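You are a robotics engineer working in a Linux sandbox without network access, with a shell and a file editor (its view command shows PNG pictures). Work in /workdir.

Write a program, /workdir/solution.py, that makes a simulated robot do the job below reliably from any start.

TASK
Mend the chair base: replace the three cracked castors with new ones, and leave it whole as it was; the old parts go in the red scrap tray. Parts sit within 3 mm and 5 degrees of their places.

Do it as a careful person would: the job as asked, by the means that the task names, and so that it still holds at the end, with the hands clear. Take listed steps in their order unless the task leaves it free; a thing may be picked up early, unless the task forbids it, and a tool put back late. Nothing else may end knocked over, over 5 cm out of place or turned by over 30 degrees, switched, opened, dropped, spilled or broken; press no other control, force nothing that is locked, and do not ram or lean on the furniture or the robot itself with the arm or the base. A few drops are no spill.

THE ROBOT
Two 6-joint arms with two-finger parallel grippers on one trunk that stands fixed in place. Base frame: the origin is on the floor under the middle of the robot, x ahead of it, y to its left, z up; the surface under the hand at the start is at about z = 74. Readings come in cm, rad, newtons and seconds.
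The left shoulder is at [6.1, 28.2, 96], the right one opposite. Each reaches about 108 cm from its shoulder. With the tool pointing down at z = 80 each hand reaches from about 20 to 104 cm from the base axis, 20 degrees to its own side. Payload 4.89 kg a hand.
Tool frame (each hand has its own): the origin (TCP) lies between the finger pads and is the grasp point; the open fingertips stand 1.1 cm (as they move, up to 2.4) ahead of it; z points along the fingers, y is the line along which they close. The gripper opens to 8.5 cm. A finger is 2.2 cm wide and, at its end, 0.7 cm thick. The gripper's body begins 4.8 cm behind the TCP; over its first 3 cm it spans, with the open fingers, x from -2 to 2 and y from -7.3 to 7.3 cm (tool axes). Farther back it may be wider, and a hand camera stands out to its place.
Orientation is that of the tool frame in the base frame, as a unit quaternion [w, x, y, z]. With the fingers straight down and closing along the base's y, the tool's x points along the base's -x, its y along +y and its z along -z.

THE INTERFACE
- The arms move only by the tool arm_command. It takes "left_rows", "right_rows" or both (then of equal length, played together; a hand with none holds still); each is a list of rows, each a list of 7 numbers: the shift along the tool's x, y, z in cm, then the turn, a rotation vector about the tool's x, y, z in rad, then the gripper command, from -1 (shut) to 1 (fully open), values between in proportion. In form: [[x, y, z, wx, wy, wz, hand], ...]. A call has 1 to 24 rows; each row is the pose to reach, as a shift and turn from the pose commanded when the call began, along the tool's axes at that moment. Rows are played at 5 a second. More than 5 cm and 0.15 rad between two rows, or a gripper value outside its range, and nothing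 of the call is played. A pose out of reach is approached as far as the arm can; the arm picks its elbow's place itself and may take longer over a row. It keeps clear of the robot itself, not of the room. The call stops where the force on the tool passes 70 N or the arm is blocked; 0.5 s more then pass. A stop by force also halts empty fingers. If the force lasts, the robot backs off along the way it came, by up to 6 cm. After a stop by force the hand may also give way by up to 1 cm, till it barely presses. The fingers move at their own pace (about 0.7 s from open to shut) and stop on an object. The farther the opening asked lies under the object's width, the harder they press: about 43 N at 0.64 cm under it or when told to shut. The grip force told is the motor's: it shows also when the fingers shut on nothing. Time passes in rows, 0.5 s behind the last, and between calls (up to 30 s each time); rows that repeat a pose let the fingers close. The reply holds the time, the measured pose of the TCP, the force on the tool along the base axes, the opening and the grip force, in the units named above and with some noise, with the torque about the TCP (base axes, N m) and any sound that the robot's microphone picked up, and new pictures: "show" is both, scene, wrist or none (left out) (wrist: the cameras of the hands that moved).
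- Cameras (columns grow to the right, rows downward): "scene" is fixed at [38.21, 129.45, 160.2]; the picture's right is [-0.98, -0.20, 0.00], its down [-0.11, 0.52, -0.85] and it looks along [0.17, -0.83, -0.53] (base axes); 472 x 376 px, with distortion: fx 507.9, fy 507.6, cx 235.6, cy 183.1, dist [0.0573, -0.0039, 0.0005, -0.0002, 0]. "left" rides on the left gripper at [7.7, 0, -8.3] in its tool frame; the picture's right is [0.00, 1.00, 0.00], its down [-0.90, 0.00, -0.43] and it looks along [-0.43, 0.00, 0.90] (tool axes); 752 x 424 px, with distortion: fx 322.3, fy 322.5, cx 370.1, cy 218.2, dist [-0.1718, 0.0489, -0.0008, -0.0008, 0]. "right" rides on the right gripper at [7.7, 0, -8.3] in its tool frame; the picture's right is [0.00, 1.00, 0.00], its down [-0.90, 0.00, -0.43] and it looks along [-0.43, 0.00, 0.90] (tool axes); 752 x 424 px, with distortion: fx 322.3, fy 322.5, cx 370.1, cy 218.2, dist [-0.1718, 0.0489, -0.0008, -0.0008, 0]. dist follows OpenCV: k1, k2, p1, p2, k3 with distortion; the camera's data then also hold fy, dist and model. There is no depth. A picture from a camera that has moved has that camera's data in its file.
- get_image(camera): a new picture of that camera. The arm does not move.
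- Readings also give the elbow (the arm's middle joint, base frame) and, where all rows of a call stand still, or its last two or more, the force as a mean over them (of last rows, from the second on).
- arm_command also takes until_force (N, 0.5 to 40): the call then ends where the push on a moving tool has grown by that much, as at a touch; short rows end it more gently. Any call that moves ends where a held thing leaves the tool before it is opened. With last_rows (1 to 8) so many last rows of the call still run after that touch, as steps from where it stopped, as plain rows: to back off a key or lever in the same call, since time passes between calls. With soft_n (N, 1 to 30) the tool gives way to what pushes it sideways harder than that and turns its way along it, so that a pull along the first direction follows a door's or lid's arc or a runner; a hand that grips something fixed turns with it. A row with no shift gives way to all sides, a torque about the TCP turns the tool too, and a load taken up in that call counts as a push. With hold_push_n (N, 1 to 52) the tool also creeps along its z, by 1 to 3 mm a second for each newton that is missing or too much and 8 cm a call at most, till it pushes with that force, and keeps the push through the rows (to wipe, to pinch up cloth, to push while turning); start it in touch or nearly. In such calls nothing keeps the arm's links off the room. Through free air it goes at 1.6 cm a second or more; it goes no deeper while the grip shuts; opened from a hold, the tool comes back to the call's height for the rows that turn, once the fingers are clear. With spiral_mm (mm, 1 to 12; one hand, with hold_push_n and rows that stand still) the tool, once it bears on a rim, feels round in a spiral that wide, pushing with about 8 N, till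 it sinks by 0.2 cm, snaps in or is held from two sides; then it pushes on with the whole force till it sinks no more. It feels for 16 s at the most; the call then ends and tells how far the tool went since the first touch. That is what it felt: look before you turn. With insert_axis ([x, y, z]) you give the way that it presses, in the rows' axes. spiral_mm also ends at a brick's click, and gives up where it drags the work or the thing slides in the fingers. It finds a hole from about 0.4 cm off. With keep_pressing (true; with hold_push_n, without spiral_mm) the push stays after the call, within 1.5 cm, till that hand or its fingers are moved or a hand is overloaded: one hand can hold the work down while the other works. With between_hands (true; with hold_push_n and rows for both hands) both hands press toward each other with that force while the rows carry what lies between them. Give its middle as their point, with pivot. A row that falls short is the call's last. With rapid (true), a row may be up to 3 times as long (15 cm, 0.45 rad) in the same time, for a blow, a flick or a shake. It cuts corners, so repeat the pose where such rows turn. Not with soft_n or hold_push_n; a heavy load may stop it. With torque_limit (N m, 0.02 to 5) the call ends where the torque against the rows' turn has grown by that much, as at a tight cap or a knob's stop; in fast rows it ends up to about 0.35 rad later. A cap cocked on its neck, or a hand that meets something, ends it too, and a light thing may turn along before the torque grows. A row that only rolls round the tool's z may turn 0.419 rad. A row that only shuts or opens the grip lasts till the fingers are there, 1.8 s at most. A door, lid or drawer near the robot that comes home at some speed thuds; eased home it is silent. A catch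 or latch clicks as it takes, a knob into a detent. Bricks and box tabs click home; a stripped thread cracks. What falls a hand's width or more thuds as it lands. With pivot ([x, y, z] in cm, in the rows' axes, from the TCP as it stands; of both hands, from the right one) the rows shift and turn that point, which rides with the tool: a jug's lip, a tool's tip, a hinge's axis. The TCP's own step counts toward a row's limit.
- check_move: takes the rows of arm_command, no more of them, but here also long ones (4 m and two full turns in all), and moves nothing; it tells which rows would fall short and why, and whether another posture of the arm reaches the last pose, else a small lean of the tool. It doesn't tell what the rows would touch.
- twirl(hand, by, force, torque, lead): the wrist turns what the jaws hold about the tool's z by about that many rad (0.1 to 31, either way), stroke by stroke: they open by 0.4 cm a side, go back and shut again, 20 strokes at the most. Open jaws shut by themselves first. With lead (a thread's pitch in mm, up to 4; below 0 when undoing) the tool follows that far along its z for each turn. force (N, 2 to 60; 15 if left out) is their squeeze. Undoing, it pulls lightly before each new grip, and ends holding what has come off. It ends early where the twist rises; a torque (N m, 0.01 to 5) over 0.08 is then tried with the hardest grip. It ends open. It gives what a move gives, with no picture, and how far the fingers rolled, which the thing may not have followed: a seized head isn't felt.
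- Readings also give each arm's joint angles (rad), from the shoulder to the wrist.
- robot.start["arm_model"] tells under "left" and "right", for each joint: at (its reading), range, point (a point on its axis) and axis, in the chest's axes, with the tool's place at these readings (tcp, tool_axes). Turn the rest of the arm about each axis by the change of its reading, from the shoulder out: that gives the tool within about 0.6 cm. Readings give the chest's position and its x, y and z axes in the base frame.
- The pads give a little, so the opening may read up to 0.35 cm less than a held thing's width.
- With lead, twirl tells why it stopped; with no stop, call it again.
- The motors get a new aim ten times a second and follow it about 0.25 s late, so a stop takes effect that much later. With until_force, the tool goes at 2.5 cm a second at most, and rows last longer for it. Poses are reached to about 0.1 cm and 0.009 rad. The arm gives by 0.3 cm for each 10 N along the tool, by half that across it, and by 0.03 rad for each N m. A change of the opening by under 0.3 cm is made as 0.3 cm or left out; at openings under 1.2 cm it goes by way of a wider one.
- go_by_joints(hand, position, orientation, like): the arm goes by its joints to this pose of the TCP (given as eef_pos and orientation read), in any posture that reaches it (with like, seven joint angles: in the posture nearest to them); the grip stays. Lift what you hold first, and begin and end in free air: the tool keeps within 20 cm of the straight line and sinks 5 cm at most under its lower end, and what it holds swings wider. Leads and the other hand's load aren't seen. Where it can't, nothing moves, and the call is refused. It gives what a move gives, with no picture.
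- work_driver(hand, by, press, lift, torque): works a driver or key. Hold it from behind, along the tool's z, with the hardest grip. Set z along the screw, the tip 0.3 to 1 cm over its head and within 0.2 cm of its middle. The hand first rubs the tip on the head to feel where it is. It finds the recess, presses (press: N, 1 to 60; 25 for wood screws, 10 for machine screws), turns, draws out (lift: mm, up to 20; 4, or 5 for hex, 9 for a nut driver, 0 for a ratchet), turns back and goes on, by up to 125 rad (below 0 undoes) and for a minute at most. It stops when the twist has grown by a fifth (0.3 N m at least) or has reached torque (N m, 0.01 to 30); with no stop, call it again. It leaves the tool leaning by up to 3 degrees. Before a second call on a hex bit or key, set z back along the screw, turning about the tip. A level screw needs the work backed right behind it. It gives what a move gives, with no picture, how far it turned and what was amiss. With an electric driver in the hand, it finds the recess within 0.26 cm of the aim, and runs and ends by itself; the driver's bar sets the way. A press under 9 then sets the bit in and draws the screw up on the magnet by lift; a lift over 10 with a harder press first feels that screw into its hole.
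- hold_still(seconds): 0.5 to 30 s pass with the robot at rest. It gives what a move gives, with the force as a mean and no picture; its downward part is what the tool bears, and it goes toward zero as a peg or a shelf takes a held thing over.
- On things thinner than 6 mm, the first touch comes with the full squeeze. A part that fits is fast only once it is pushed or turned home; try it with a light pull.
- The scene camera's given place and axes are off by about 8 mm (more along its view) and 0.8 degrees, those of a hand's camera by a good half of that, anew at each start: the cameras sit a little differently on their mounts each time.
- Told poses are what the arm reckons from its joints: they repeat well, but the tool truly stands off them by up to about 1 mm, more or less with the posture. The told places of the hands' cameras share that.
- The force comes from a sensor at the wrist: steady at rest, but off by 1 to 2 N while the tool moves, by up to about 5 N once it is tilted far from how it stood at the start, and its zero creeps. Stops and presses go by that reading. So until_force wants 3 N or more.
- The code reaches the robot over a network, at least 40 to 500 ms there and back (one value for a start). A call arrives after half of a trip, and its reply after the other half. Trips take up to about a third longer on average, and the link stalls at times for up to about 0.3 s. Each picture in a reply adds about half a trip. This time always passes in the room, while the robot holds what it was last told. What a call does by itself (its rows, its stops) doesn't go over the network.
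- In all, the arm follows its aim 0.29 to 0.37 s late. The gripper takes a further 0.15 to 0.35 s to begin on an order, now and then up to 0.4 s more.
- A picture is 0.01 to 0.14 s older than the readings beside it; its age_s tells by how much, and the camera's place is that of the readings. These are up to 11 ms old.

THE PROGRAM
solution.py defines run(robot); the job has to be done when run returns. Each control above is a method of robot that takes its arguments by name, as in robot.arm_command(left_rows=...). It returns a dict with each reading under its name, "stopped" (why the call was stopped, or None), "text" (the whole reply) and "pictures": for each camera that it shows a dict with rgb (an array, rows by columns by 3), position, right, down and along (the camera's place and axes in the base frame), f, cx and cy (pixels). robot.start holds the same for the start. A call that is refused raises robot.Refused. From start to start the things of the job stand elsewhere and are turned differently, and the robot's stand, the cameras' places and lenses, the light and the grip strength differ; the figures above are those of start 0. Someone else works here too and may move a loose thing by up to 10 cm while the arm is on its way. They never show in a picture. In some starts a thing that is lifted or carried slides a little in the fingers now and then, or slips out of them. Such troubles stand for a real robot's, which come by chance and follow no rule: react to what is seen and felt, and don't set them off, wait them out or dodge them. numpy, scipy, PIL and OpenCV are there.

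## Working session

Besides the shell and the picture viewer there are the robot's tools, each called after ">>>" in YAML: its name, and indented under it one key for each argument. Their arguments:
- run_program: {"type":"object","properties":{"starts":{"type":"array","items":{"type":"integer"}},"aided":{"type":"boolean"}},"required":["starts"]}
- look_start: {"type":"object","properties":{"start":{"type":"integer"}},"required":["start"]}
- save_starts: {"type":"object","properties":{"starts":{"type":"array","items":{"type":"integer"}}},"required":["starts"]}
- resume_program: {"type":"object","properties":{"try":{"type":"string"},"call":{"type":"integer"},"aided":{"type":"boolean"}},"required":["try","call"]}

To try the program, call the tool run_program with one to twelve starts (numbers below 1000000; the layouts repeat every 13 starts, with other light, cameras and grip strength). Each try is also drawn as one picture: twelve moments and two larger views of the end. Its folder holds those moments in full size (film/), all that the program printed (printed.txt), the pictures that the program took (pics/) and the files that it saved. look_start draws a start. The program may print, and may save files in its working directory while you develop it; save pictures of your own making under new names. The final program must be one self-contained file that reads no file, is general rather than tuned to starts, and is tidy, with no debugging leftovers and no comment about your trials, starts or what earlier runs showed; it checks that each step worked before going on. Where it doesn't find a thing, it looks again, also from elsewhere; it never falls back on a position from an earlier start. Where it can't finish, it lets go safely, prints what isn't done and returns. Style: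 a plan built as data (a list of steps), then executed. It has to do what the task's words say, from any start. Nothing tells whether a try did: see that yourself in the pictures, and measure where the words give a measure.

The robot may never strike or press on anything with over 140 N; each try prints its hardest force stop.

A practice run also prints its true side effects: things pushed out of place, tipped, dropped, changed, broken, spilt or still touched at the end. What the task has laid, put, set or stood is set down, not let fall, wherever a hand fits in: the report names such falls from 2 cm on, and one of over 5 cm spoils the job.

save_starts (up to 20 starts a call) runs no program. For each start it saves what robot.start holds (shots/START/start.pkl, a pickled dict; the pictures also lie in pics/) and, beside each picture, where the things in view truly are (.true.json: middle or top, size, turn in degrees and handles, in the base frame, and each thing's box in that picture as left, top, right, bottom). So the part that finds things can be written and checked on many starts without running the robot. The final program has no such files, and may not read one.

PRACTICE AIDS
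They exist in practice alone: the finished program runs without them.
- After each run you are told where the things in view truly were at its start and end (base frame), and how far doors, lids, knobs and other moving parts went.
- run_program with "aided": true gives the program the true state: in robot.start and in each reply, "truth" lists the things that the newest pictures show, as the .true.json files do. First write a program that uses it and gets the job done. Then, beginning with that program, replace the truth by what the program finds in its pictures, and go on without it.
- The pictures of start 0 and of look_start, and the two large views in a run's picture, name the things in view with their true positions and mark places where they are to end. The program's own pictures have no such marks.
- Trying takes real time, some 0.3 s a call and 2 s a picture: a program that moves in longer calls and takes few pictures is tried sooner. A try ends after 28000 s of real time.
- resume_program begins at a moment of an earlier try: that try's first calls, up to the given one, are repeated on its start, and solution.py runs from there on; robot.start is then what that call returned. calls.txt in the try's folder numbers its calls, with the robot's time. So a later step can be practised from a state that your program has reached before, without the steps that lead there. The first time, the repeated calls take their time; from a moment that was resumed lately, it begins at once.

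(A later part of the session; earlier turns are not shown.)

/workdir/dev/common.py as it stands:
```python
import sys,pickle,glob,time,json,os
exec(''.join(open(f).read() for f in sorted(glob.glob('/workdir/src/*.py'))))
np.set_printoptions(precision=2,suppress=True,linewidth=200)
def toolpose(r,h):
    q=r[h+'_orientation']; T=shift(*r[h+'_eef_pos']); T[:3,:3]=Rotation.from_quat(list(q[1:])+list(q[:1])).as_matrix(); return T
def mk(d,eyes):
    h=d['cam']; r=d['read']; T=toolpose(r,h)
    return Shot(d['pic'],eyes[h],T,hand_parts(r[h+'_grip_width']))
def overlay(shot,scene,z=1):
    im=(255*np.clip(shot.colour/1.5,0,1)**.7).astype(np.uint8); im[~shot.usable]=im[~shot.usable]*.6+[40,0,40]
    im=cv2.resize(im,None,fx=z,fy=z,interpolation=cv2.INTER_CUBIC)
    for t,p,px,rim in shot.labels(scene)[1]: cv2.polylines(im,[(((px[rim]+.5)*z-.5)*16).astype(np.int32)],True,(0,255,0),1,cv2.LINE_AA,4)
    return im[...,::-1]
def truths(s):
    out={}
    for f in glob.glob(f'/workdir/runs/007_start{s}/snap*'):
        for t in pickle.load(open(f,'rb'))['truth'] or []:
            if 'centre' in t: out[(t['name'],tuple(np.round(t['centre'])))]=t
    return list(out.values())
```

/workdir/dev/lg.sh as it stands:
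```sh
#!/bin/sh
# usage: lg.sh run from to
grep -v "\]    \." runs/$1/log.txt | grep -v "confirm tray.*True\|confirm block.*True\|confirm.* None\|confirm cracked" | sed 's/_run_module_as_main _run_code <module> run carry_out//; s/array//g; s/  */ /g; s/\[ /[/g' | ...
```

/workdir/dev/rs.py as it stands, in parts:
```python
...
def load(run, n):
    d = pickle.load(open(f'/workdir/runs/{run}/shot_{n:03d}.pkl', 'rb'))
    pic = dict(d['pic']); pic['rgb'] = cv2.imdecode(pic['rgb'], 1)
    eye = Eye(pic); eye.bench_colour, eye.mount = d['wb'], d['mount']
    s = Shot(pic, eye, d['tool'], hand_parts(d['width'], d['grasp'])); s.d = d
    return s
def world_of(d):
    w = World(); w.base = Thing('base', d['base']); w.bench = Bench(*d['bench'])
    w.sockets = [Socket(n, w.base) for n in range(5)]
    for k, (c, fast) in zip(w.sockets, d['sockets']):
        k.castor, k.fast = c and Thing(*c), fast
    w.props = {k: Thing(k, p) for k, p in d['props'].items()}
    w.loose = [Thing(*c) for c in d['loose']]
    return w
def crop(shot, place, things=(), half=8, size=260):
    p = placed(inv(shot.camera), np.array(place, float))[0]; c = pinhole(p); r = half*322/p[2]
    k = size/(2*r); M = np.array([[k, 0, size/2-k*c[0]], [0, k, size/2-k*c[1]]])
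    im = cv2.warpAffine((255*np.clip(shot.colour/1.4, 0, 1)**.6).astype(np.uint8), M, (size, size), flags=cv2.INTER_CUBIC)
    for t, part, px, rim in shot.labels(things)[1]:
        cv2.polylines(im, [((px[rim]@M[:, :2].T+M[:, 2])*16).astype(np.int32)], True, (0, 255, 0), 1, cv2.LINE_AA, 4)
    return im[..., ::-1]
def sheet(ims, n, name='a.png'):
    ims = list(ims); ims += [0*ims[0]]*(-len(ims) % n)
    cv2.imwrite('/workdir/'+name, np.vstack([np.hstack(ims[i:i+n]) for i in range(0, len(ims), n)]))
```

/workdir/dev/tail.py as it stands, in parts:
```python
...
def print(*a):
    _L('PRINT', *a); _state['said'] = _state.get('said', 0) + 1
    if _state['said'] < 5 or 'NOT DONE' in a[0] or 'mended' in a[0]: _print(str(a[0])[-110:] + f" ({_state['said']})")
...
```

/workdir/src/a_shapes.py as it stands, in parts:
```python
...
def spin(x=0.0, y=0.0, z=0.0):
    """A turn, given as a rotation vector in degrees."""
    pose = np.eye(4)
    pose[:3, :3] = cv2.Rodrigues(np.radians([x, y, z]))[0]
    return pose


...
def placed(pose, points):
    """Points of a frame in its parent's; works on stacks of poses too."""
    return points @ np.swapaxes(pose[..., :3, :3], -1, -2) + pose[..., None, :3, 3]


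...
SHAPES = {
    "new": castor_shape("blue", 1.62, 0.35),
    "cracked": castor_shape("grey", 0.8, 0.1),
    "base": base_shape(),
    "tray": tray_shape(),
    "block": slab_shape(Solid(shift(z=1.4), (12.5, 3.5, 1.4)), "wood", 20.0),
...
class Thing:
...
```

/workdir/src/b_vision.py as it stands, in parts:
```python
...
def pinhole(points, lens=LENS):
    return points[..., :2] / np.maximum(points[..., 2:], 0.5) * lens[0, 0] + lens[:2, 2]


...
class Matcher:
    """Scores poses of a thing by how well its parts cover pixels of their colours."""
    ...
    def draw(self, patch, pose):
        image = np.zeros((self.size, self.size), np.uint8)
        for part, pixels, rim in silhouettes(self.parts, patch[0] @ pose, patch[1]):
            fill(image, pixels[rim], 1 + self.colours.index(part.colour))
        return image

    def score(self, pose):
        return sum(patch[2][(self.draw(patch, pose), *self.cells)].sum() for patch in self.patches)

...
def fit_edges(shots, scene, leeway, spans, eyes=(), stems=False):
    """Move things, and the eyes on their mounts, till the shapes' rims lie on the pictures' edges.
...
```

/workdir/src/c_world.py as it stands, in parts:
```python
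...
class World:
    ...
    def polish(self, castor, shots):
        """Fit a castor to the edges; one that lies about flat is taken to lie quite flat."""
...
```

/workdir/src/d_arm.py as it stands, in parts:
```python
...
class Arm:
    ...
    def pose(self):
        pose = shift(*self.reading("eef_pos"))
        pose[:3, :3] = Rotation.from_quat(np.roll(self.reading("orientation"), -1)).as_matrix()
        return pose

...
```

>>> run_program:
  starts: [1,3,4,6,7,9,11,12]
  aided: true

```text
start 1: the program ran to its end; ended at 531 s after 269 calls; force stops 0; side effects: none; picture: runs/012_start1/film.png
truly, at the start (base frame, cm): blue castor middle [53.3, 32.1, 76.3], turned -26.0 degrees; blue castor middle [43.9, 27.7, 78.1], turned 97.0 degrees; blue castor middle [85.1, -13.9, 84.3], turned -90.0 degrees; blue castor middle [85.1, 13.9, 84.3], turned -90.0 degrees; blue castor middle [72.6, 18.4, 76.3], turned -144.0 degrees; cracked castor middle [42.4, 0.0, 84.3], turned -90.0 degrees; cracked castor middle [58.7, -22.4, 84.3], turned -90.0 degrees; cracked castor middle [58.7, 22.4, 84.3], turned -90.0 degrees; scrap tray top [57.8, -32.3, 74.4], turned -56.0 degrees; red scrap tray middle [57.8, -32.3, 76.7], turned -56.0 degrees; castor block middle [42.4, 32.3, 75.4], turned -96.0 degrees
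truly, at the end (base frame, cm): blue castor middle [42.4, 0.0, 84.3], turned -90.0 degrees; blue castor middle [58.7, -22.5, 84.3], turned -91.0 degrees; blue castor middle [85.1, -13.9, 84.3], turned -90.0 degrees; blue castor middle [85.1, 13.9, 84.3], turned -90.0 degrees; blue castor middle [58.7, 22.4, 84.3], turned -90.0 degrees; cracked castor middle [61.4, -25.8, 76.0], turned -176.0 degrees; cracked castor middle [50.5, -33.3, 76.0], turned -116.0 degrees; cracked castor middle [57.8, -36.5, 76.0], turned -146.0 degrees; scrap tray top [57.8, -32.3, 74.4], turned -56.0 degrees
The chair base is mended. (1)

start 3: the program ran to its end; ended at 586 s after 267 calls; force stops 0; side effects: none; picture: runs/012_start3/film.png
truly, at the start (base frame, cm): blue castor middle [59.7, 38.8, 76.3], turned -179.0 degrees; blue castor middle [76.5, 23.5, 76.3], turned 158.0 degrees; blue castor middle [90.1, -23.9, 84.3], turned -90.0 degrees; blue castor middle [90.1, 3.9, 84.3], turned -90.0 degrees; blue castor middle [50.6, -0.4, 76.3], turned 170.0 degrees; cracked castor middle [47.4, -10.0, 84.3], turned -90.0 degrees; cracked castor middle [63.7, -32.4, 84.3], turned -90.0 degrees; cracked castor middle [63.7, 12.4, 84.3], turned -90.0 degrees; scrap tray top [57.0, -48.5, 74.4], turned -90.0 degrees; castor block middle [50.8, 20.0, 75.4], turned -90.0 degrees; red scrap tray middle [57.0, -48.5, 76.7], turned -90.0 degrees; chair base leaflet middle [92.8, 29.2, 87.3], turned -92.0 degrees
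truly, at the end (base frame, cm): blue castor middle [63.7, -32.5, 84.3], turned -90.0 degrees; blue castor middle [47.4, -10.0, 84.3], turned -90.0 degrees; blue castor middle [90.1, -23.9, 84.3], turned -90.0 degrees; blue castor middle [90.1, 3.9, 84.3], turned -90.0 degrees; blue castor middle [63.7, 12.4, 84.3], turned -90.0 degrees; cracked castor middle [63.6, -51.6, 76.0], turned 30.0 degrees; cracked castor middle [50.4, -45.3, 76.0], turned -150.0 degrees; cracked castor middle [54.7, -52.2, 76.0], turned -180.0 degrees; scrap tray top [57.0, -48.5, 74.4], turned -90.0 degrees
The chair base is mended. (1)

start 4: the program ran to its end; ended at 783 s after 323 calls; force stops 0; side effects: none; picture: runs/012_start4/film.png
truly, at the start (base frame, cm): blue castor middle [66.8, 44.5, 76.3], turned -34.0 degrees; blue castor middle [60.8, 26.0, 76.3], turned 31.0 degrees; blue castor middle [80.1, -3.9, 84.3], turned -90.0 degrees; blue castor middle [80.1, 23.9, 84.3], turned -90.0 degrees; blue castor middle [52.0, 45.8, 76.3], turned 35.0 degrees; cracked castor middle [37.4, 10.0, 84.3], turned -90.0 degrees; cracked castor middle [53.7, -12.4, 84.3], turned -90.0 degrees; cracked castor middle [53.7, 32.4, 84.3], turned -90.0 degrees; scrap tray top [47.0, -28.5, 74.4], turned -90.0 degrees; castor block middle [40.8, 40.0, 75.4], turned -90.0 degrees; red scrap tray middle [47.0, -28.5, 76.7], turned -90.0 degrees
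truly, at the end (base frame, cm): blue castor middle [53.7, -12.4, 84.3], turned -90.0 degrees; blue castor middle [53.7, 32.4, 84.3], turned -91.0 degrees; blue castor middle [80.1, -3.9, 84.3], turned -90.0 degrees; blue castor middle [80.1, 23.9, 84.3], turned -90.0 degrees; blue castor middle [37.4, 10.0, 84.3], turned -91.0 degrees; cracked castor middle [53.5, -31.5, 76.0], turned 31.0 degrees; cracked castor middle [40.4, -25.4, 76.0], turned -150.0 degrees; cracked castor middle [46.7, -32.5, 76.0], turned 60.0 degrees; scrap tray top [47.0, -28.5, 74.4], turned -90.0 degrees
stand a new castor in leg 2: the fingers did not close on the wheels (1)
The chair base is mended. (2)

start 6: the program ran to its end; ended at 683 s after 219 calls; force stops 0; side effects: castor is still touched; picture: runs/012_start6/film.png
truly, at the start (base frame, cm): blue castor middle [66.6, 23.5, 76.3], turned -18.0 degrees; blue castor middle [40.2, 18.6, 76.3], turned -14.0 degrees; blue castor middle [85.1, -3.9, 84.3], turned -90.0 degrees; blue castor middle [85.1, 23.9, 84.3], turned -90.0 degrees; blue castor middle [39.9, 32.2, 76.3], turned -89.0 degrees; cracked castor middle [42.4, 10.0, 84.3], turned -90.0 degrees; cracked castor middle [58.7, -12.4, 84.3], turned -90.0 degrees; cracked castor middle [58.7, 32.4, 84.3], turned -90.0 degrees; scrap tray top [52.0, -28.5, 74.4], turned -90.0 degrees; red scrap tray middle [52.0, -28.5, 76.7], turned -90.0 degrees; castor block middle [45.8, 40.0, 75.4], turned -90.0 degrees
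truly, at the end (base frame, cm): blue castor middle [66.6, 23.5, 76.3], turned -18.0 degrees; blue castor middle [56.8, -13.7, 85.3], turned -39.0 degrees; blue castor middle [85.1, -3.9, 84.3], turned -90.0 degrees; blue castor middle [85.1, 23.9, 84.3], turned -90.0 degrees; blue castor middle [39.9, 32.2, 76.3], turned -89.0 degrees; cracked castor middle [58.6, -31.7, 76.0], turned 30.0 degrees; cracked castor middle [45.4, -25.3, 76.0], turned -150.0 degrees; cracked castor middle [53.4, -25.0, 76.0], turned 0.0 degrees; scrap tray top [52.0, -28.5, 74.4], turned -90.0 degrees; red scrap tray middle [52.0, -28.5, 76.7], turned -90.0 degrees
press the castor of leg 4 home: the right arm has no clear way (1)
press the castor of leg 4 home: the right arm has no clear way (2)
press the castor of leg 4 home: the right arm has no clear way (3)
press the castor of leg 4 home: the right arm has no clear way (4)
e
NOT DONE: stand a new castor in leg 2
NOT DONE: press the castor of leg 2 home
NOT DONE: take the hands away (79)

start 7: the program ran to its end; ended at 665 s after 288 calls; force stops 0; side effects: none; picture: runs/012_start7/film.png
truly, at the start (base frame, cm): blue castor middle [51.9, 50.4, 76.3], turned -13.0 degrees; blue castor middle [58.8, 5.2, 76.3], turned 54.0 degrees; blue castor middle [95.1, -13.9, 84.3], turned -90.0 degrees; blue castor middle [95.1, 13.9, 84.3], turned -90.0 degrees; blue castor middle [76.2, 14.6, 76.3], turned -176.0 degrees; cracked castor middle [52.4, 0.0, 84.3], turned -90.0 degrees; cracked castor middle [68.7, -22.4, 84.3], turned -90.0 degrees; cracked castor middle [68.7, 22.4, 84.3], turned -90.0 degrees; scrap tray top [62.0, -38.5, 74.4], turned -90.0 degrees; red scrap tray middle [62.0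, -38.5, 76.7], turned -90.0 degrees; castor block middle [58.8, 23.9, 75.4], turned -100.0 degrees
truly, at the end (base frame, cm): blue castor middle [68.7, -22.4, 84.3], turned -89.0 degrees; blue castor middle [68.7, 22.4, 84.3], turned -90.0 degrees; blue castor middle [95.1, -13.9, 84.3], turned -90.0 degrees; blue castor middle [95.1, 13.9, 84.3], turned -90.0 degrees; blue castor middle [52.4, 0.0, 84.3], turned -89.0 degrees; cracked castor middle [68.6, -35.0, 76.0], turned 150.0 degrees; cracked castor middle [55.4, -35.2, 76.0], turned -150.0 degrees; cracked castor middle [59.8, -42.0, 76.0], turned 180.0 degrees; scrap tray top [62.0, -38.5, 74.4], turned -90.0 degrees
The chair base is mended. (1)

start 9: the program ran to its end; ended at 1300 s after 526 calls; force stops 0; side effects: none; picture: runs/012_start9/film.png
truly, at the start (base frame, cm): blue castor middle [44.7, 45.1, 76.3], turned 153.0 degrees; blue castor middle [51.8, 30.1, 76.3], turned 42.0 degrees; blue castor middle [80.1, -18.9, 84.3], turned -90.0 degrees; blue castor middle [80.1, 8.9, 84.3], turned -90.0 degrees; blue castor middle [43.5, 5.9, 76.3], turned -180.0 degrees; cracked castor middle [37.4, -5.0, 84.3], turned -90.0 degrees; cracked castor middle [53.7, -27.4, 84.3], turned -90.0 degrees; cracked castor middle [53.7, 17.4, 84.3], turned -90.0 degrees; scrap tray top [47.0, -43.5, 74.4], turned -90.0 degrees; castor block middle [40.8, 25.0, 75.4], turned -90.0 degrees; chair base leaflet middle [80.0, 34.8, 87.3], turned -91.0 degrees; red scrap tray middle [47.0, -43.5, 76.7], turned -90.0 degrees
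truly, at the end (base frame, cm): blue castor middle [37.4, -5.0, 84.3], turned -90.0 degrees; blue castor middle [53.7, -27.5, 84.3], turned -92.0 degrees; blue castor middle [80.1, -18.9, 84.3], turned -90.0 degrees; blue castor middle [80.1, 8.9, 84.3], turned -90.0 degrees; blue castor middle [53.7, 17.5, 84.3], turned -89.0 degrees; cracked castor middle [55.2, -45.8, 76.7], turned -155.0 degrees; cracked castor middle [39.8, -38.6, 76.0], turned -154.0 degrees; cracked castor middle [40.7, -47.1, 76.0], turned -60.0 degrees; scrap tray top [47.0, -43.3, 74.4], turned -90.0 degrees
scrap the cracked castor of leg 3: the castor slipped out of the fingers (1)
scrap the cracked castor of leg 3: the castor did not come to rest where it should (2)
scrap the cracked castor of leg 3: no castor can be got hold of (3)
scrap the cracked castor of leg 3: no castor can be got hold of (4)
The chair base is mended. (19)

start 11: the program ran to its end; ended at 694 s after 285 calls; force stops 0; side effects: none; picture: runs/012_start11/film.png
truly, at the start (base frame, cm): blue castor middle [47.2, 55.1, 76.3], turned -158.0 degrees; blue castor middle [65.9, 18.1, 76.3], turned -22.0 degrees; blue castor middle [85.1, -8.9, 84.3], turned -90.0 degrees; blue castor middle [85.1, 18.9, 84.3], turned -90.0 degrees; blue castor middle [57.5, 36.7, 76.3], turned -144.0 degrees; cracked castor middle [42.4, 5.0, 84.3], turned -90.0 degrees; cracked castor middle [58.7, -17.4, 84.3], turned -90.0 degrees; cracked castor middle [58.7, 27.4, 84.3], turned -90.0 degrees; chair base leaflet middle [92.9, 44.3, 87.3], turned -91.0 degrees; castor block middle [45.8, 35.0, 75.4], turned -90.0 degrees; red scrap tray middle [64.5, -22.2, 76.7], turned 136.0 degrees
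truly, at the end (base frame, cm): blue castor middle [42.4, 5.0, 84.3], turned -90.0 degrees; blue castor middle [58.7, 27.4, 84.3], turned -91.0 degrees; blue castor middle [85.1, -8.9, 84.3], turned -90.0 degrees; blue castor middle [85.1, 18.9, 84.3], turned -90.0 degrees; blue castor middle [58.7, -17.5, 84.3], turned -90.0 degrees; cracked castor middle [66.7, -15.2, 76.0], turned -164.0 degrees; cracked castor middle [57.7, -24.9, 76.0], turned -104.0 degrees; cracked castor middle [67.3, -24.2, 76.0], turned 16.0 degrees; scrap tray top [64.6, -22.4, 74.4], turned 136.0 degrees
The chair base is mended. (1)

start 12: the program ran to its end; ended at 712 s after 306 calls; force stops 0; side effects: none; picture: runs/012_start12/film.png
truly, at the start (base frame, cm): blue castor middle [58.5, 43.0, 76.3], turned 166.0 degrees; blue castor middle [51.8, 6.4, 76.3], turned 58.0 degrees; blue castor middle [85.1, -13.9, 84.3], turned -90.0 degrees; blue castor middle [85.1, 13.9, 84.3], turned -90.0 degrees; blue castor middle [57.2, 31.3, 76.3], turned 79.0 degrees; cracked castor middle [42.4, 0.0, 84.3], turned -90.0 degrees; cracked castor middle [58.7, -22.4, 84.3], turned -90.0 degrees; cracked castor middle [58.7, 22.4, 84.3], turned -90.0 degrees; scrap tray top [52.0, -38.5, 74.4], turned -90.0 degrees; chair base leaflet middle [92.9, 39.0, 87.3], turned -90.0 degrees; red scrap tray middle [52.0, -38.5, 76.7], turned -90.0 degrees; castor block middle [45.8, 30.0, 75.4], turned -90.0 degrees
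truly, at the end (base frame, cm): blue castor middle [58.7, -22.4, 84.3], turned -89.0 degrees; blue castor middle [58.7, 22.5, 84.3], turned -89.0 degrees; blue castor middle [85.1, -13.9, 84.3], turned -90.0 degrees; blue castor middle [85.1, 13.9, 84.3], turned -90.0 degrees; blue castor middle [42.4, 0.0, 84.3], turned -90.0 degrees; cracked castor middle [58.8, -41.8, 76.0], turned 30.0 degrees; cracked castor middle [45.3, -35.1, 76.0], turned -150.0 degrees; cracked castor middle [54.6, -35.1, 76.0], turned 0.0 degrees; scrap tray top [52.0, -38.5, 74.4], turned -90.0 degrees
stand a new castor in leg 3: the castor no longer lies as it did (1)
The chair base is mended. (2)
```

```bash
cd /workdir && grep -m1 -B22 SETBACK runs/012_start6/log.txt | sed 's/  */ /g' | cut -c1-150 | grep -v " r 4 "; echo; dev/lg.sh 012_start4 0 400 170 | grep -B3 -A5 SETBACK | grep -v "UPDATE\|PRINT"; grep -m1 -B4 SETBACK runs/012_start4/log.txt | cut -c1-100;  echo; dev/lg.sh 012_start12 0 400 170 | grep -B3 -A5 SETBACK | grep -v "UPDATE\|PRINT"; echo; dev/lg.sh 012_start9 60 470 150 | grep "SETBACK\|FOUND\|PICK.*cracked" | cut -d'<' -f1 | uniq -f 3 -c
```

```text
[c140 p22 354s] FEEL short -0.26 off [0.12 0.01]
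[c142 p22 358s] . r 2 [ 56.44 -14.63 85.59] F [ 3.7 -2.8 -1.9] w 6.21 
[c142 p22 358s] == press
[c142 p22 358s] == stand
[c142 p22 358s] SETBACK the right arm has no clear way < _run_module_as_main _run_code <module> run carry_out attempt press take_hold travel park trav

[c229 p30 647s] confirm new [59.53 47.45 76.31] True [0.03 -0.05 0. 0. 0. 0. ] err [1.23 1.36 0.01] tilt 90.0/90
[c229 p30 647s] PICK left new [59.53 47.45 76.31] toolz [-0.26 0.77 -0.59] goal [53.92 32.41 85.76] 0
[c234 p31 660s] confirm new [59.59 47.45 76.31] True [0.06 -0. 0. 0. 0. 0. ] err [1.29 1.36 0.01] tilt 90.0/90
[c236 p31 667s] SETBACK the fingers did not close on the wheels < attempt stand fetch pick_up take_hold
[c236 p31 667s] == recover
[c249 p35 696s] FOUND new [60.73 47.2 76.31] True err [-0.01 0.02 0.01] tilt 90.0/90
[c249 p35 696s] == stand
[c233 p30 659s]    . l 1 [55.2  49.38 82.02] F [-0.4 -0.3  0.2] w 6.16  
[c234 p31 660s] confirm new [59.59 47.45 76.31] True [ 0.06 -0.    0.    0.    0.    0.  ] err [1.29
[c235 p31 664s]    . l 7 [59.26 47.6  76.7 ] F [-0.7  0.   0.5] w 6.16  
[c236 p31 667s]    . l 2 [59.25 47.63 76.72] F [-0.4 -0.3 -0.1] w 5.35  
[c236 p31 667s] SETBACK the fingers did not close on the wheels < _run_module_as_main _run_code <mod

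[c139 p21 393s] == stand
[c139 p21 393s] PICK left new [57.14 29.84 76.43] toolz [-0.2 0.94 -0.28] goal [42.25 -1.22 85.88] -40
[c143 p22 402s] confirm new [57.14 29.84 76.43] False [0. 0. 0. 0. 0. 0.] err [-7.19 6.05 0.13] tilt 90.0/90
[c143 p22 402s] SETBACK the castor no longer lies as it did < attempt stand fetch pick_up take_hold
[c143 p22 402s] == recover
[c154 p26 427s] confirm new [51.18 5.16 76.43] True [0.01 0.05 0. 0. 0. 0. ] err [0.01 0.13 0.13] tilt 90.0/90
[c154 p26 428s] FOUND new [64.2 23.88 76.43] True err [0. 0.08 0.13] tilt 90.0/90

      1 [c63 p18 182s] FOUND cracked [47.41 -18.16 76.3 ] True err [-0. -0.04 0. ] tilt 90.0/90
      1 [c63 p18 184s] FOUND cracked [76.95 13.25 78.72] True err [23.12 -2.73 -6.07] tilt 77.8/0
      1 [c63 p18 185s] PICK right cracked [47.41 -18.16 76.3 ] toolz [0.25 0.97 0.04] goal [38.65 -42.55 76.7 ] -180
      1 [c78 p20 221s] SETBACK the castor did not come to rest where it should 
      4 [c97 p26 285s] SETBACK no castor can be got hold of 
      1 [c142 p42 387s] PICK right cracked [53.96 17.46 85.75] toolz [0.42 0. -0.91] goal [41.02 -41.55 76.85] -60
      2 [c158 p43 428s] SETBACK the castor did not come to rest where it should 
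      5 [c191 p54 552s] SETBACK no castor can be got hold of 
      1 [c327 p87 880s] FOUND cracked [31.46 -14.17 76.04] True err [-9.66 25.16 -0.04] tilt 85.9/49
      1 [c327 p87 883s] FOUND cracked [85.46 -69.64 79.03] False err [29.63 -23.66 0.97] tilt 26.1/90
      1 [c348 p97 943s] FOUND cracked [41.79 -46.51 76.86] True err [0.04 -0.03 -0.03] tilt 46.3/49
      1 [c348 p97 946s] FOUND cracked [40.22 -39.86 77.91] True err [-0.08 -0.06 1.14] tilt 51.9/49
      5 [c348 p97 947s] SETBACK no castor can be got hold of 
```

```bash
cd /workdir && awk '{n=substr($1,3)+0; if (n>=88 && n<=142) print}' runs/012_start6/log.txt | sed 's/  */ /g; s/ p[0-9]* [0-9]*s\]//' | cut -c1-130 | awk 'NR%1==0' | head -64; echo; dev/lg.sh 012_start4 0 229 170 | grep "FOUND\|c2[0-9][0-9] " | grep -v "UPDATE\|PRINT\|FAST"
```

```text
[c88 . r 2 [38.64 18.8 76.8 ] F [-1.1 0.5 0.9] w 6.21 
[c89 . r 2 [38.71 18.91 76.79] F [-1.1 0.2 1. ] w 6.21 
[c90 . r 2 [38.71 18.91 76.81] F [-1.2 0.3 1.1] w 4.99 
[c91 grasp new w 4.99 change [-0.01 -0.04 0. -5.58 -0.38 14.74] err [-0.57 -1.07 -0.07] tilt 89.8/90
[c92 . r 6 [38.67 18.95 86.95] F [-1.2 -0.1 0. ] w 4.99 
[c93 . r 24 [45.09 6.58 88.13] F [ 1.2 0.2 -2.3] w 4.99 
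[c94 . r 24 [51.54 -5.75 89.18] F [ 3.8 -0.9 -3.9] w 4.99 
[c95 . r 17 [ 56.05 -14.43 89.92] F [ 3.9 -2.2 -3.4] w 4.99 
[c96 grasp new w 4.99 change [-0.04 0.01 0.03 0.28 -0.2 -1.21] err [-0.62 -0.73 -0.66] tilt 1.4/62
[c97 . r 4 [ 56.06 -14.44 88.43] F [ 4.1 -2.3 -3. ] w 4.99 
[c98 . r 4 [ 56.07 -14.44 88.44] F [ 4.1 -2.3 -3. ] w 4.99 
[c99 . r 4 [ 56.12 -14.53 88.25] F [ 4.1 -2. -3.2] w 4.99 
[c100 . r 4 [ 56.08 -14.42 88.16] F [ 4. -2.2 -3.1] w 4.99 
[c101 . r 4 [ 56.06 -14.42 88.03] F [ 3.9 -2.4 -3. ] w 4.99 
[c102 . r 4 [ 56.06 -14.44 87.91] F [ 4. -2.4 -3. ] w 4.99 
[c103 . r 4 [ 56.09 -14.42 87.82] F [ 3.9 -2.5 -3. ] w 4.99 
[c104 . r 4 [ 56.07 -14.42 87.7 ] F [ 4. -2.5 -3. ] w 4.99 
[c105 . r 4 [ 56.07 -14.43 87.56] F [ 3.8 -2.6 -2.9] w 4.99 
[c106 . r 4 [ 56.08 -14.42 87.32] F [ 4.2 -2.5 -1.3] w 4.99 
[c107 . r 4 [ 56.07 -14.46 87.29] F [ 2.1 -3.4 8.2] w 4.99 
[c108 . r 4 [ 56.06 -14.47 87.28] F [ 2.7 -2.7 8.5] w 4.99 
[c109 . r 4 [ 56.06 -14.47 87.28] F [ 2.7 -2.4 8.7] w 4.99 
[c110 . r 4 [ 56.06 -14.47 87.28] F [ 2.7 -2.4 8.5] w 4.99 
[c111 . r 4 [ 56.05 -14.46 87.23] F [ 4.7 -1.2 8.2] w 4.99 
[c112 . r 4 [ 56.05 -14.46 87.23] F [ 4.6 -1.3 8.2] w 4.99 
[c113 . r 4 [ 56.06 -14.45 87.24] F [ 3. -2.3 9.1] w 4.99 
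[c114 . r 4 [ 56.06 -14.46 87.24] F [ 3.1 -2.1 9.1] w 4.99 
[c115 . r 4 [ 56.06 -14.46 87.24] F [ 3.2 -2.4 9.1] w 4.99 
[c116 . r 4 [ 56.04 -14.46 87.23] F [ 4.6 -1.2 8.4] w 4.99 
[c117 . r 4 [ 56.04 -14.46 87.23] F [ 4.5 -1.2 8.3] w 4.99 
[c118 . r 4 [ 56.05 -14.44 87.25] F [ 3. -4.4 9.5] w 4.99 
[c119 . r 4 [ 56.04 -14.46 87.23] F [ 4.5 -1.6 8.2] w 4.99 
[c119 FEEL short 1.34 off [-0.08 -0. ]
[c120 . r 4 [ 55.95 -14.44 88.51] F [ 4. -2.7 -4. ] w 4.99 
[c121 grasp new w 4.99 change [ 0. 0.02 -0.03 -8.86 0.09 23.16] err [-1.05 -1.31 -0.62] tilt 24.9/61
[c122 . r 5 [ 56.35 -14.64 88.41] F [ 3.5 -2.9 -3. ] w 4.99 
[c123 . r 4 [ 56.34 -14.63 88.41] F [ 3.5 -2.9 -3.1] w 4.99 
[c124 . r 4 [ 56.35 -14.63 88.29] F [ 3.7 -3. -2.9] w 4.99 
[c125 . r 4 [ 56.36 -14.63 88.2 ] F [ 3.7 -3.1 -3. ] w 4.99 
[c126 . r 4 [ 56.36 -14.64 88. ] F [ 4. -3.1 -2.8] w 4.99 
[c127 . r 4 [ 56.36 -14.63 87.9 ] F [ 4.4 -2.9 -2.9] w 4.99 
[c128 . r 4 [ 56.35 -14.62 87.8 ] F [ 3.9 -2.9 -2.8] w 4.99 
[c129 . r 4 [ 56.36 -14.63 87.63] F [ 4. -3.1 -3. ] w 4.99 
[c130 . r 4 [ 56.37 -14.62 87.53] F [ 3.6 -3. -3.1] w 4.99 
[c131 . r 4 [ 56.37 -14.64 87.22] F [ 3.9 -2.9 -2.7] w 4.99 
[c132 . r 4 [ 56.38 -14.63 86.91] F [ 3.6 -3.1 -2.9] w 4.99 
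[c133 . r 4 [ 56.39 -14.61 86.6 ] F [ 4. -2.8 -2.7] w 4.99 
[c134 . r 4 [ 56.36 -14.64 86.37] F [ 4.2 -2.9 -2.9] w 4.99 
[c135 . r 4 [ 56.38 -14.64 86.04] F [ 3.9 -2.8 -2.9] w 4.99 
[c136 . r 4 [ 56.41 -14.64 85.92] F [ 3.8 -2.7 -2.9] w 4.99 
[c137 . r 4 [ 56.49 -14.62 85.82] F [ 3.7 -3.1 -2.8] w 4.99 
[c138 . r 4 [ 56.47 -14.6 85.69] F [ 3.6 -2.7 -3. ] w 4.99 
[c139 . r 4 [ 56.4 -14.63 85.59] F [ 3.6 -2.6 -2.3] w 4.99 
[c140 . r 4 [ 56.44 -14.63 85.58] F [ 3. -2.7 1.9] w 4.99 
[c140 FEEL short -0.26 off [0.12 0.01]
[c141 . r 4 [ 56.44 -14.63 85.59] F [ 3.9 -2.6 -1.6] w 4.99 
[c142 . r 2 [ 56.44 -14.63 85.59] F [ 3.7 -2.8 -1.9] w 6.21 
[c142 == press
[c142 == stand
[c142 SETBACK the right arm has no clear way < _run_module_as_main _run_code <module> run carry_out attempt press take_hold travel
[c142 PRINT press the castor of leg 4 home: the right arm has no clear way
[c142 == recover

[c24 p12 73s] FOUND new [50.82 44.76 76.31] True err [-0.09 0. 0.01] tilt 90.0/90
[c24 p12 76s] FOUND new [65.32 45.2 76.31] True err [-0.13 0.01 0.01] tilt 90.0/90
[c24 p12 78s] FOUND new [59.5 25.09 76.31] True err [-0.13 0.05 0.01] tilt 90.0/90
[c207 p24 580s] == stand
[c207 p24 580s] == shift_closer
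[c207 p24 581s] PICK left new [59.5 25.09 76.31] toolz [0. 1. -0.] goal [59.5 47.5 76.31] 90
[c211 p25 593s] confirm new [59.55 25.08 76.31] True [0.05 -0.01 0. 0. 0. 0. ] err [-0.08 0.04 0.01] tilt 90.0/90
[c214 p26 602s] grasp new w 5.01 change [-0. -0.01 -0.06 -0.16 0.62 -29.91] err [-0.73 0.48 -0.06] tilt 89.7/90
[c218 p27 617s] grasp new w 5.01 change [0.03 -0.02 -0.03 0.09 -0.94 -22.38] err [0.23 1.4 -0.04] tilt 90.2/91
[c220 p28 623s] grasp new w 5.01 change [-0.01 0.02 0.04 0.21 0.07 -23.97] err [0.62 1.77 0.03] tilt 89.8/90
[c222 p29 629s] grasp new w 5.01 change [-0.04 -0.06 0.03 -0.09 -0.01 0.48] err [1.3 1.32 -0. ] tilt 89.8/90
[c229 p30 647s] confirm new [59.53 47.45 76.31] True [0.03 -0.05 0. 0. 0. 0. ] err [1.23 1.36 0.01] tilt 90.0/90
[c229 p30 647s] PICK left new [59.53 47.45 76.31] toolz [-0.26 0.77 -0.59] goal [53.92 32.41 85.76] 0
```

```bash
cd /workdir && grep "FOUND\|confirm new" runs/012_start6/log.txt | head -4 | cut -c1-140; cat > /tmp/t.py <<'E'
exec(open('/workdir/dev/rs.py').read())
ims=[]
for run,ns in (('012_start4',(25,26,27)),):
  for n in ns:
    s=load(run,n); d=s.d
    th=[Thing('new',d['tool']@inv(d['grasp']))] if d['held'] else world_of(d).loose
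    ims.append(crop(s,th[0].place if d['held'] else (59.5,25.1,76.3),th))
w=world_of(load('012_start6',19).d)
for n in [19]+list(range(3,13)):
    s=load('012_start6',n); p=placed(inv(s.camera),np.array([38.7,18.9,76.3]))[0]; c=pinhole(p).astype(int)
    if p[2]>5 and 0<c[0]<900 and 0<c[1]<500 and s.framed[c[1],c[0]]: ims.append(crop(s,(38.7,18.9,76.3),w.loose)); print(n)
sheet(ims,4)
E
python3 /tmp/t.py
```

```text
[c24 p12 59s] FOUND new [39.65 33.58 76.35] True err [ 0.   -0.11  0.05] tilt 90.0/90
[c24 p12 61s] FOUND new [38.77 18.72 76.35] True err [-0.28 -0.86  0.05] tilt 90.0/90
[c24 p12 63s] FOUND new [65.11 23.77 76.35] True err [-0.01 -0.    0.05] tilt 90.0/90
[c86 p19 233s] confirm new [38.83 18.82 76.35] True [0.06 0.1  0.   0.   0.   0.  ] err [-0.22 -0.76  0.05] tilt 90.0/90
19
3
4
5
6
7
8
9
10
11
```

View /workdir/a.png

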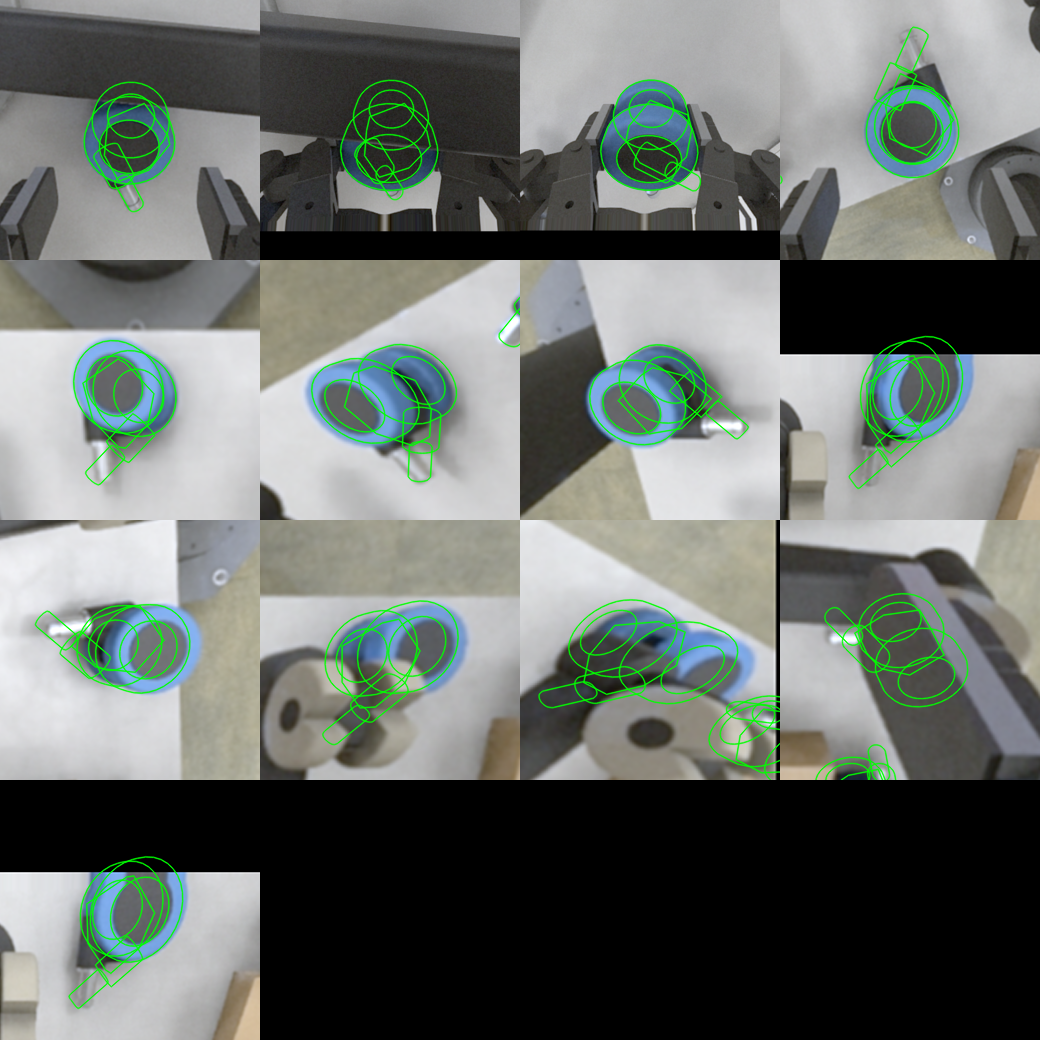

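```bash
cd /workdir && cat >> dev/rs.py <<'E'
def survey_shots(run):
    """the survey's shots with the calibrated mounts, and the world just after it"""
    n = 3
    while True:
        d = pickle.load(open(f'/workdir/runs/{run}/shot_{n:03d}.pkl', 'rb'))
        if d['bench']: break
        n += 1
    mounts = {}
    for f in sorted(glob.glob(f'/workdir/runs/{run}/shot_*.pkl'))[n-1:]:
        e = pickle.load(open(f, 'rb')); mounts.setdefault(e['cam'], e['mount'])
        if len(mounts) == 2: break
    shots = [load(run, k) for k in range(3, n)]
    shots = [s for s in shots if s.d['base'] is not None]
    w = world_of(d)
    eyes = {}
    for s in shots: s.eye = eyes.setdefault(s.d['cam'], s.eye)
    for h, e in eyes.items():
        if h in mounts: e.mount = mounts[h]
        else: fit_edges([s for s in shots if s.eye is e], [w.base], {w.base: (0.001,0,0,0,0,0)}, (14, 8, 4, 2), [e])
    return shots, w
E
cat > /tmp/t.py <<'E'
exec(open('/workdir/dev/rs.py').read())
shots,w=survey_shots('012_start6')
c=w.loose[1]; m=Matcher(c,shots,w.scene)
for flip in (0,180):
    sc=[(round(m.score(c.pose@spin(z=flip)@spin(y=t))),t) for t in range(0,360,4)]
    print(flip,sorted(sc)[-4:])
ims=[]
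for p in m.patches:
    row=[cv2.resize(((g+1)*127).astype(np.uint8),(192,192),interpolation=0) for g in p[2][1:]]+[cv2.resize(m.draw(p,c.pose)*60,(192,192),interpolation=0)]
    ims+=row
print(m.colours); sheet(ims,5)
E
python3 /tmp/t.py
```

```text
0 [(2223, 348), (2245, 352), (2249, 356), (2254, 0)]
180 [(2300, 304), (2349, 316), (2359, 308), (2378, 312)]
['blue', 'cap', 'dark', 'steel']
```

View /workdir/a.png

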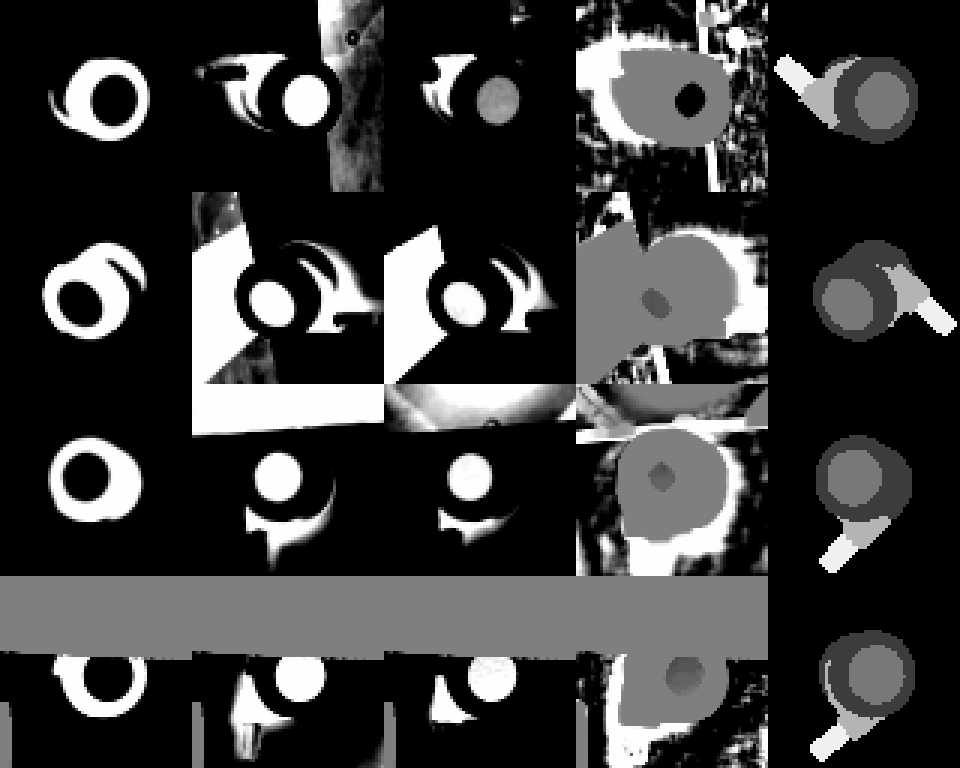

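```bash
cd /workdir && cat >> dev/rs.py <<'E'
NAMES = dict(new='blue castor', cracked='cracked castor')
def err(kind, pose, shots):
    c = placed(pose, np.array([-.19, 0, -1.5]))[0]
    return min((c-t['centre'] for s in shots for t in s.d['truth'] or [] if t['name'] == NAMES[kind]), key=norm, default=np.full(3, 99.))
from multiprocessing import Pool
cv2.setNumThreads(1)
E
cat > /tmp/t.py <<'E'
exec(open('/workdir/dev/rs.py').read())
SHAPES['new']=SHAPES['new']._replace(reach=6.6)
def one(run):
    shots,w=survey_shots(run); out=[]
    for c in w.loose:
        if c.kind!='new': continue
        p0=c.pose; m=Matcher(c,shots,w.scene); r=[]
        for flip in (0,180):
            c.pose=max((p0@spin(z=flip)@spin(y=t) for t in range(0,360,4)),key=m.score); s0=m.score(c.pose)
            w.polish(c,shots)
            sup=fit_edges(shots,w.scene,{c:(.01,0,0,0,0,0)},(2,),stems=True)
            r.append((norm(err('new',c.pose,shots)),s0,m.score(c.pose),sup))
        c.pose=p0; r.sort(); d=np.subtract(r[0],r[1])
        out.append(f'{r[0][0]:.2f}:{d[1]:.0f}/{d[2]:.0f}/{d[3]:.0f}')
    return run+' '+'  '.join(out)
runs=[os.path.basename(p) for p in sorted(glob.glob('/workdir/runs/009*')+glob.glob('/workdir/runs/012*'))]
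for r in Pool(2).imap(one,runs): print(r)
E
export OMP_NUM_THREADS=1 OPENBLAS_NUM_THREADS=1; time python3 /tmp/t.py
```

```text
009_start1 0.15:251/286/29  0.10:361/369/60  0.15:196/218/114
009_start10 0.05:383/388/82  0.08:176/283/109  0.09:177/276/46
009_start11 0.05:153/209/107  0.04:87/70/31  0.05:226/342/70
009_start12 0.04:91/161/115  0.03:63/117/67  0.08:204/273/121
009_start2 0.07:135/295/55  0.07:221/258/116  0.10:252/318/160
009_start3 0.11:92/140/81  0.10:51/41/56  0.08:233/333/148
009_start4 0.09:142/282/79  0.14:373/453/47  0.14:173/191/41
009_start5 0.22:357/378/58  0.23:308/320/22  0.22:184/174/13
009_start6 0.10:167/188/117  0.10:132/154/126  0.06:249/351/102
009_start7 0.06:69/127/55  0.12:168/164/87  0.11:159/208/25
009_start8 0.24:97/92/68  0.22:437/467/20  0.13:124/275/80
009_start9 0.14:69/36/53  0.14:65/117/33  0.11:180/204/182
012_start1 0.16:263/285/29  0.08:350/360/57  0.25:202/181/89
012_start11 0.02:166/230/106  0.03:73/50/29  0.04:218/258/59
012_start12 0.13:84/148/122  0.14:57/86/69  0.15:218/227/150
012_start3 0.12:113/143/71  0.08:42/9/58  0.08:274/259/148
012_start4 0.09:157/280/81  0.13:384/541/48  0.14:168/212/45
012_start6 0.12:177/204/113  0.10:107/151/125  0.05:248/331/97
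012_start7 0.10:67/140/55  0.12:202/212/96  0.11:163/218/27
012_start9 0.09:81/95/63  0.09:73/99/34  0.09:170/133/155
real	0m39.376s
user	1m13.160s
sys	0m1.195s
```

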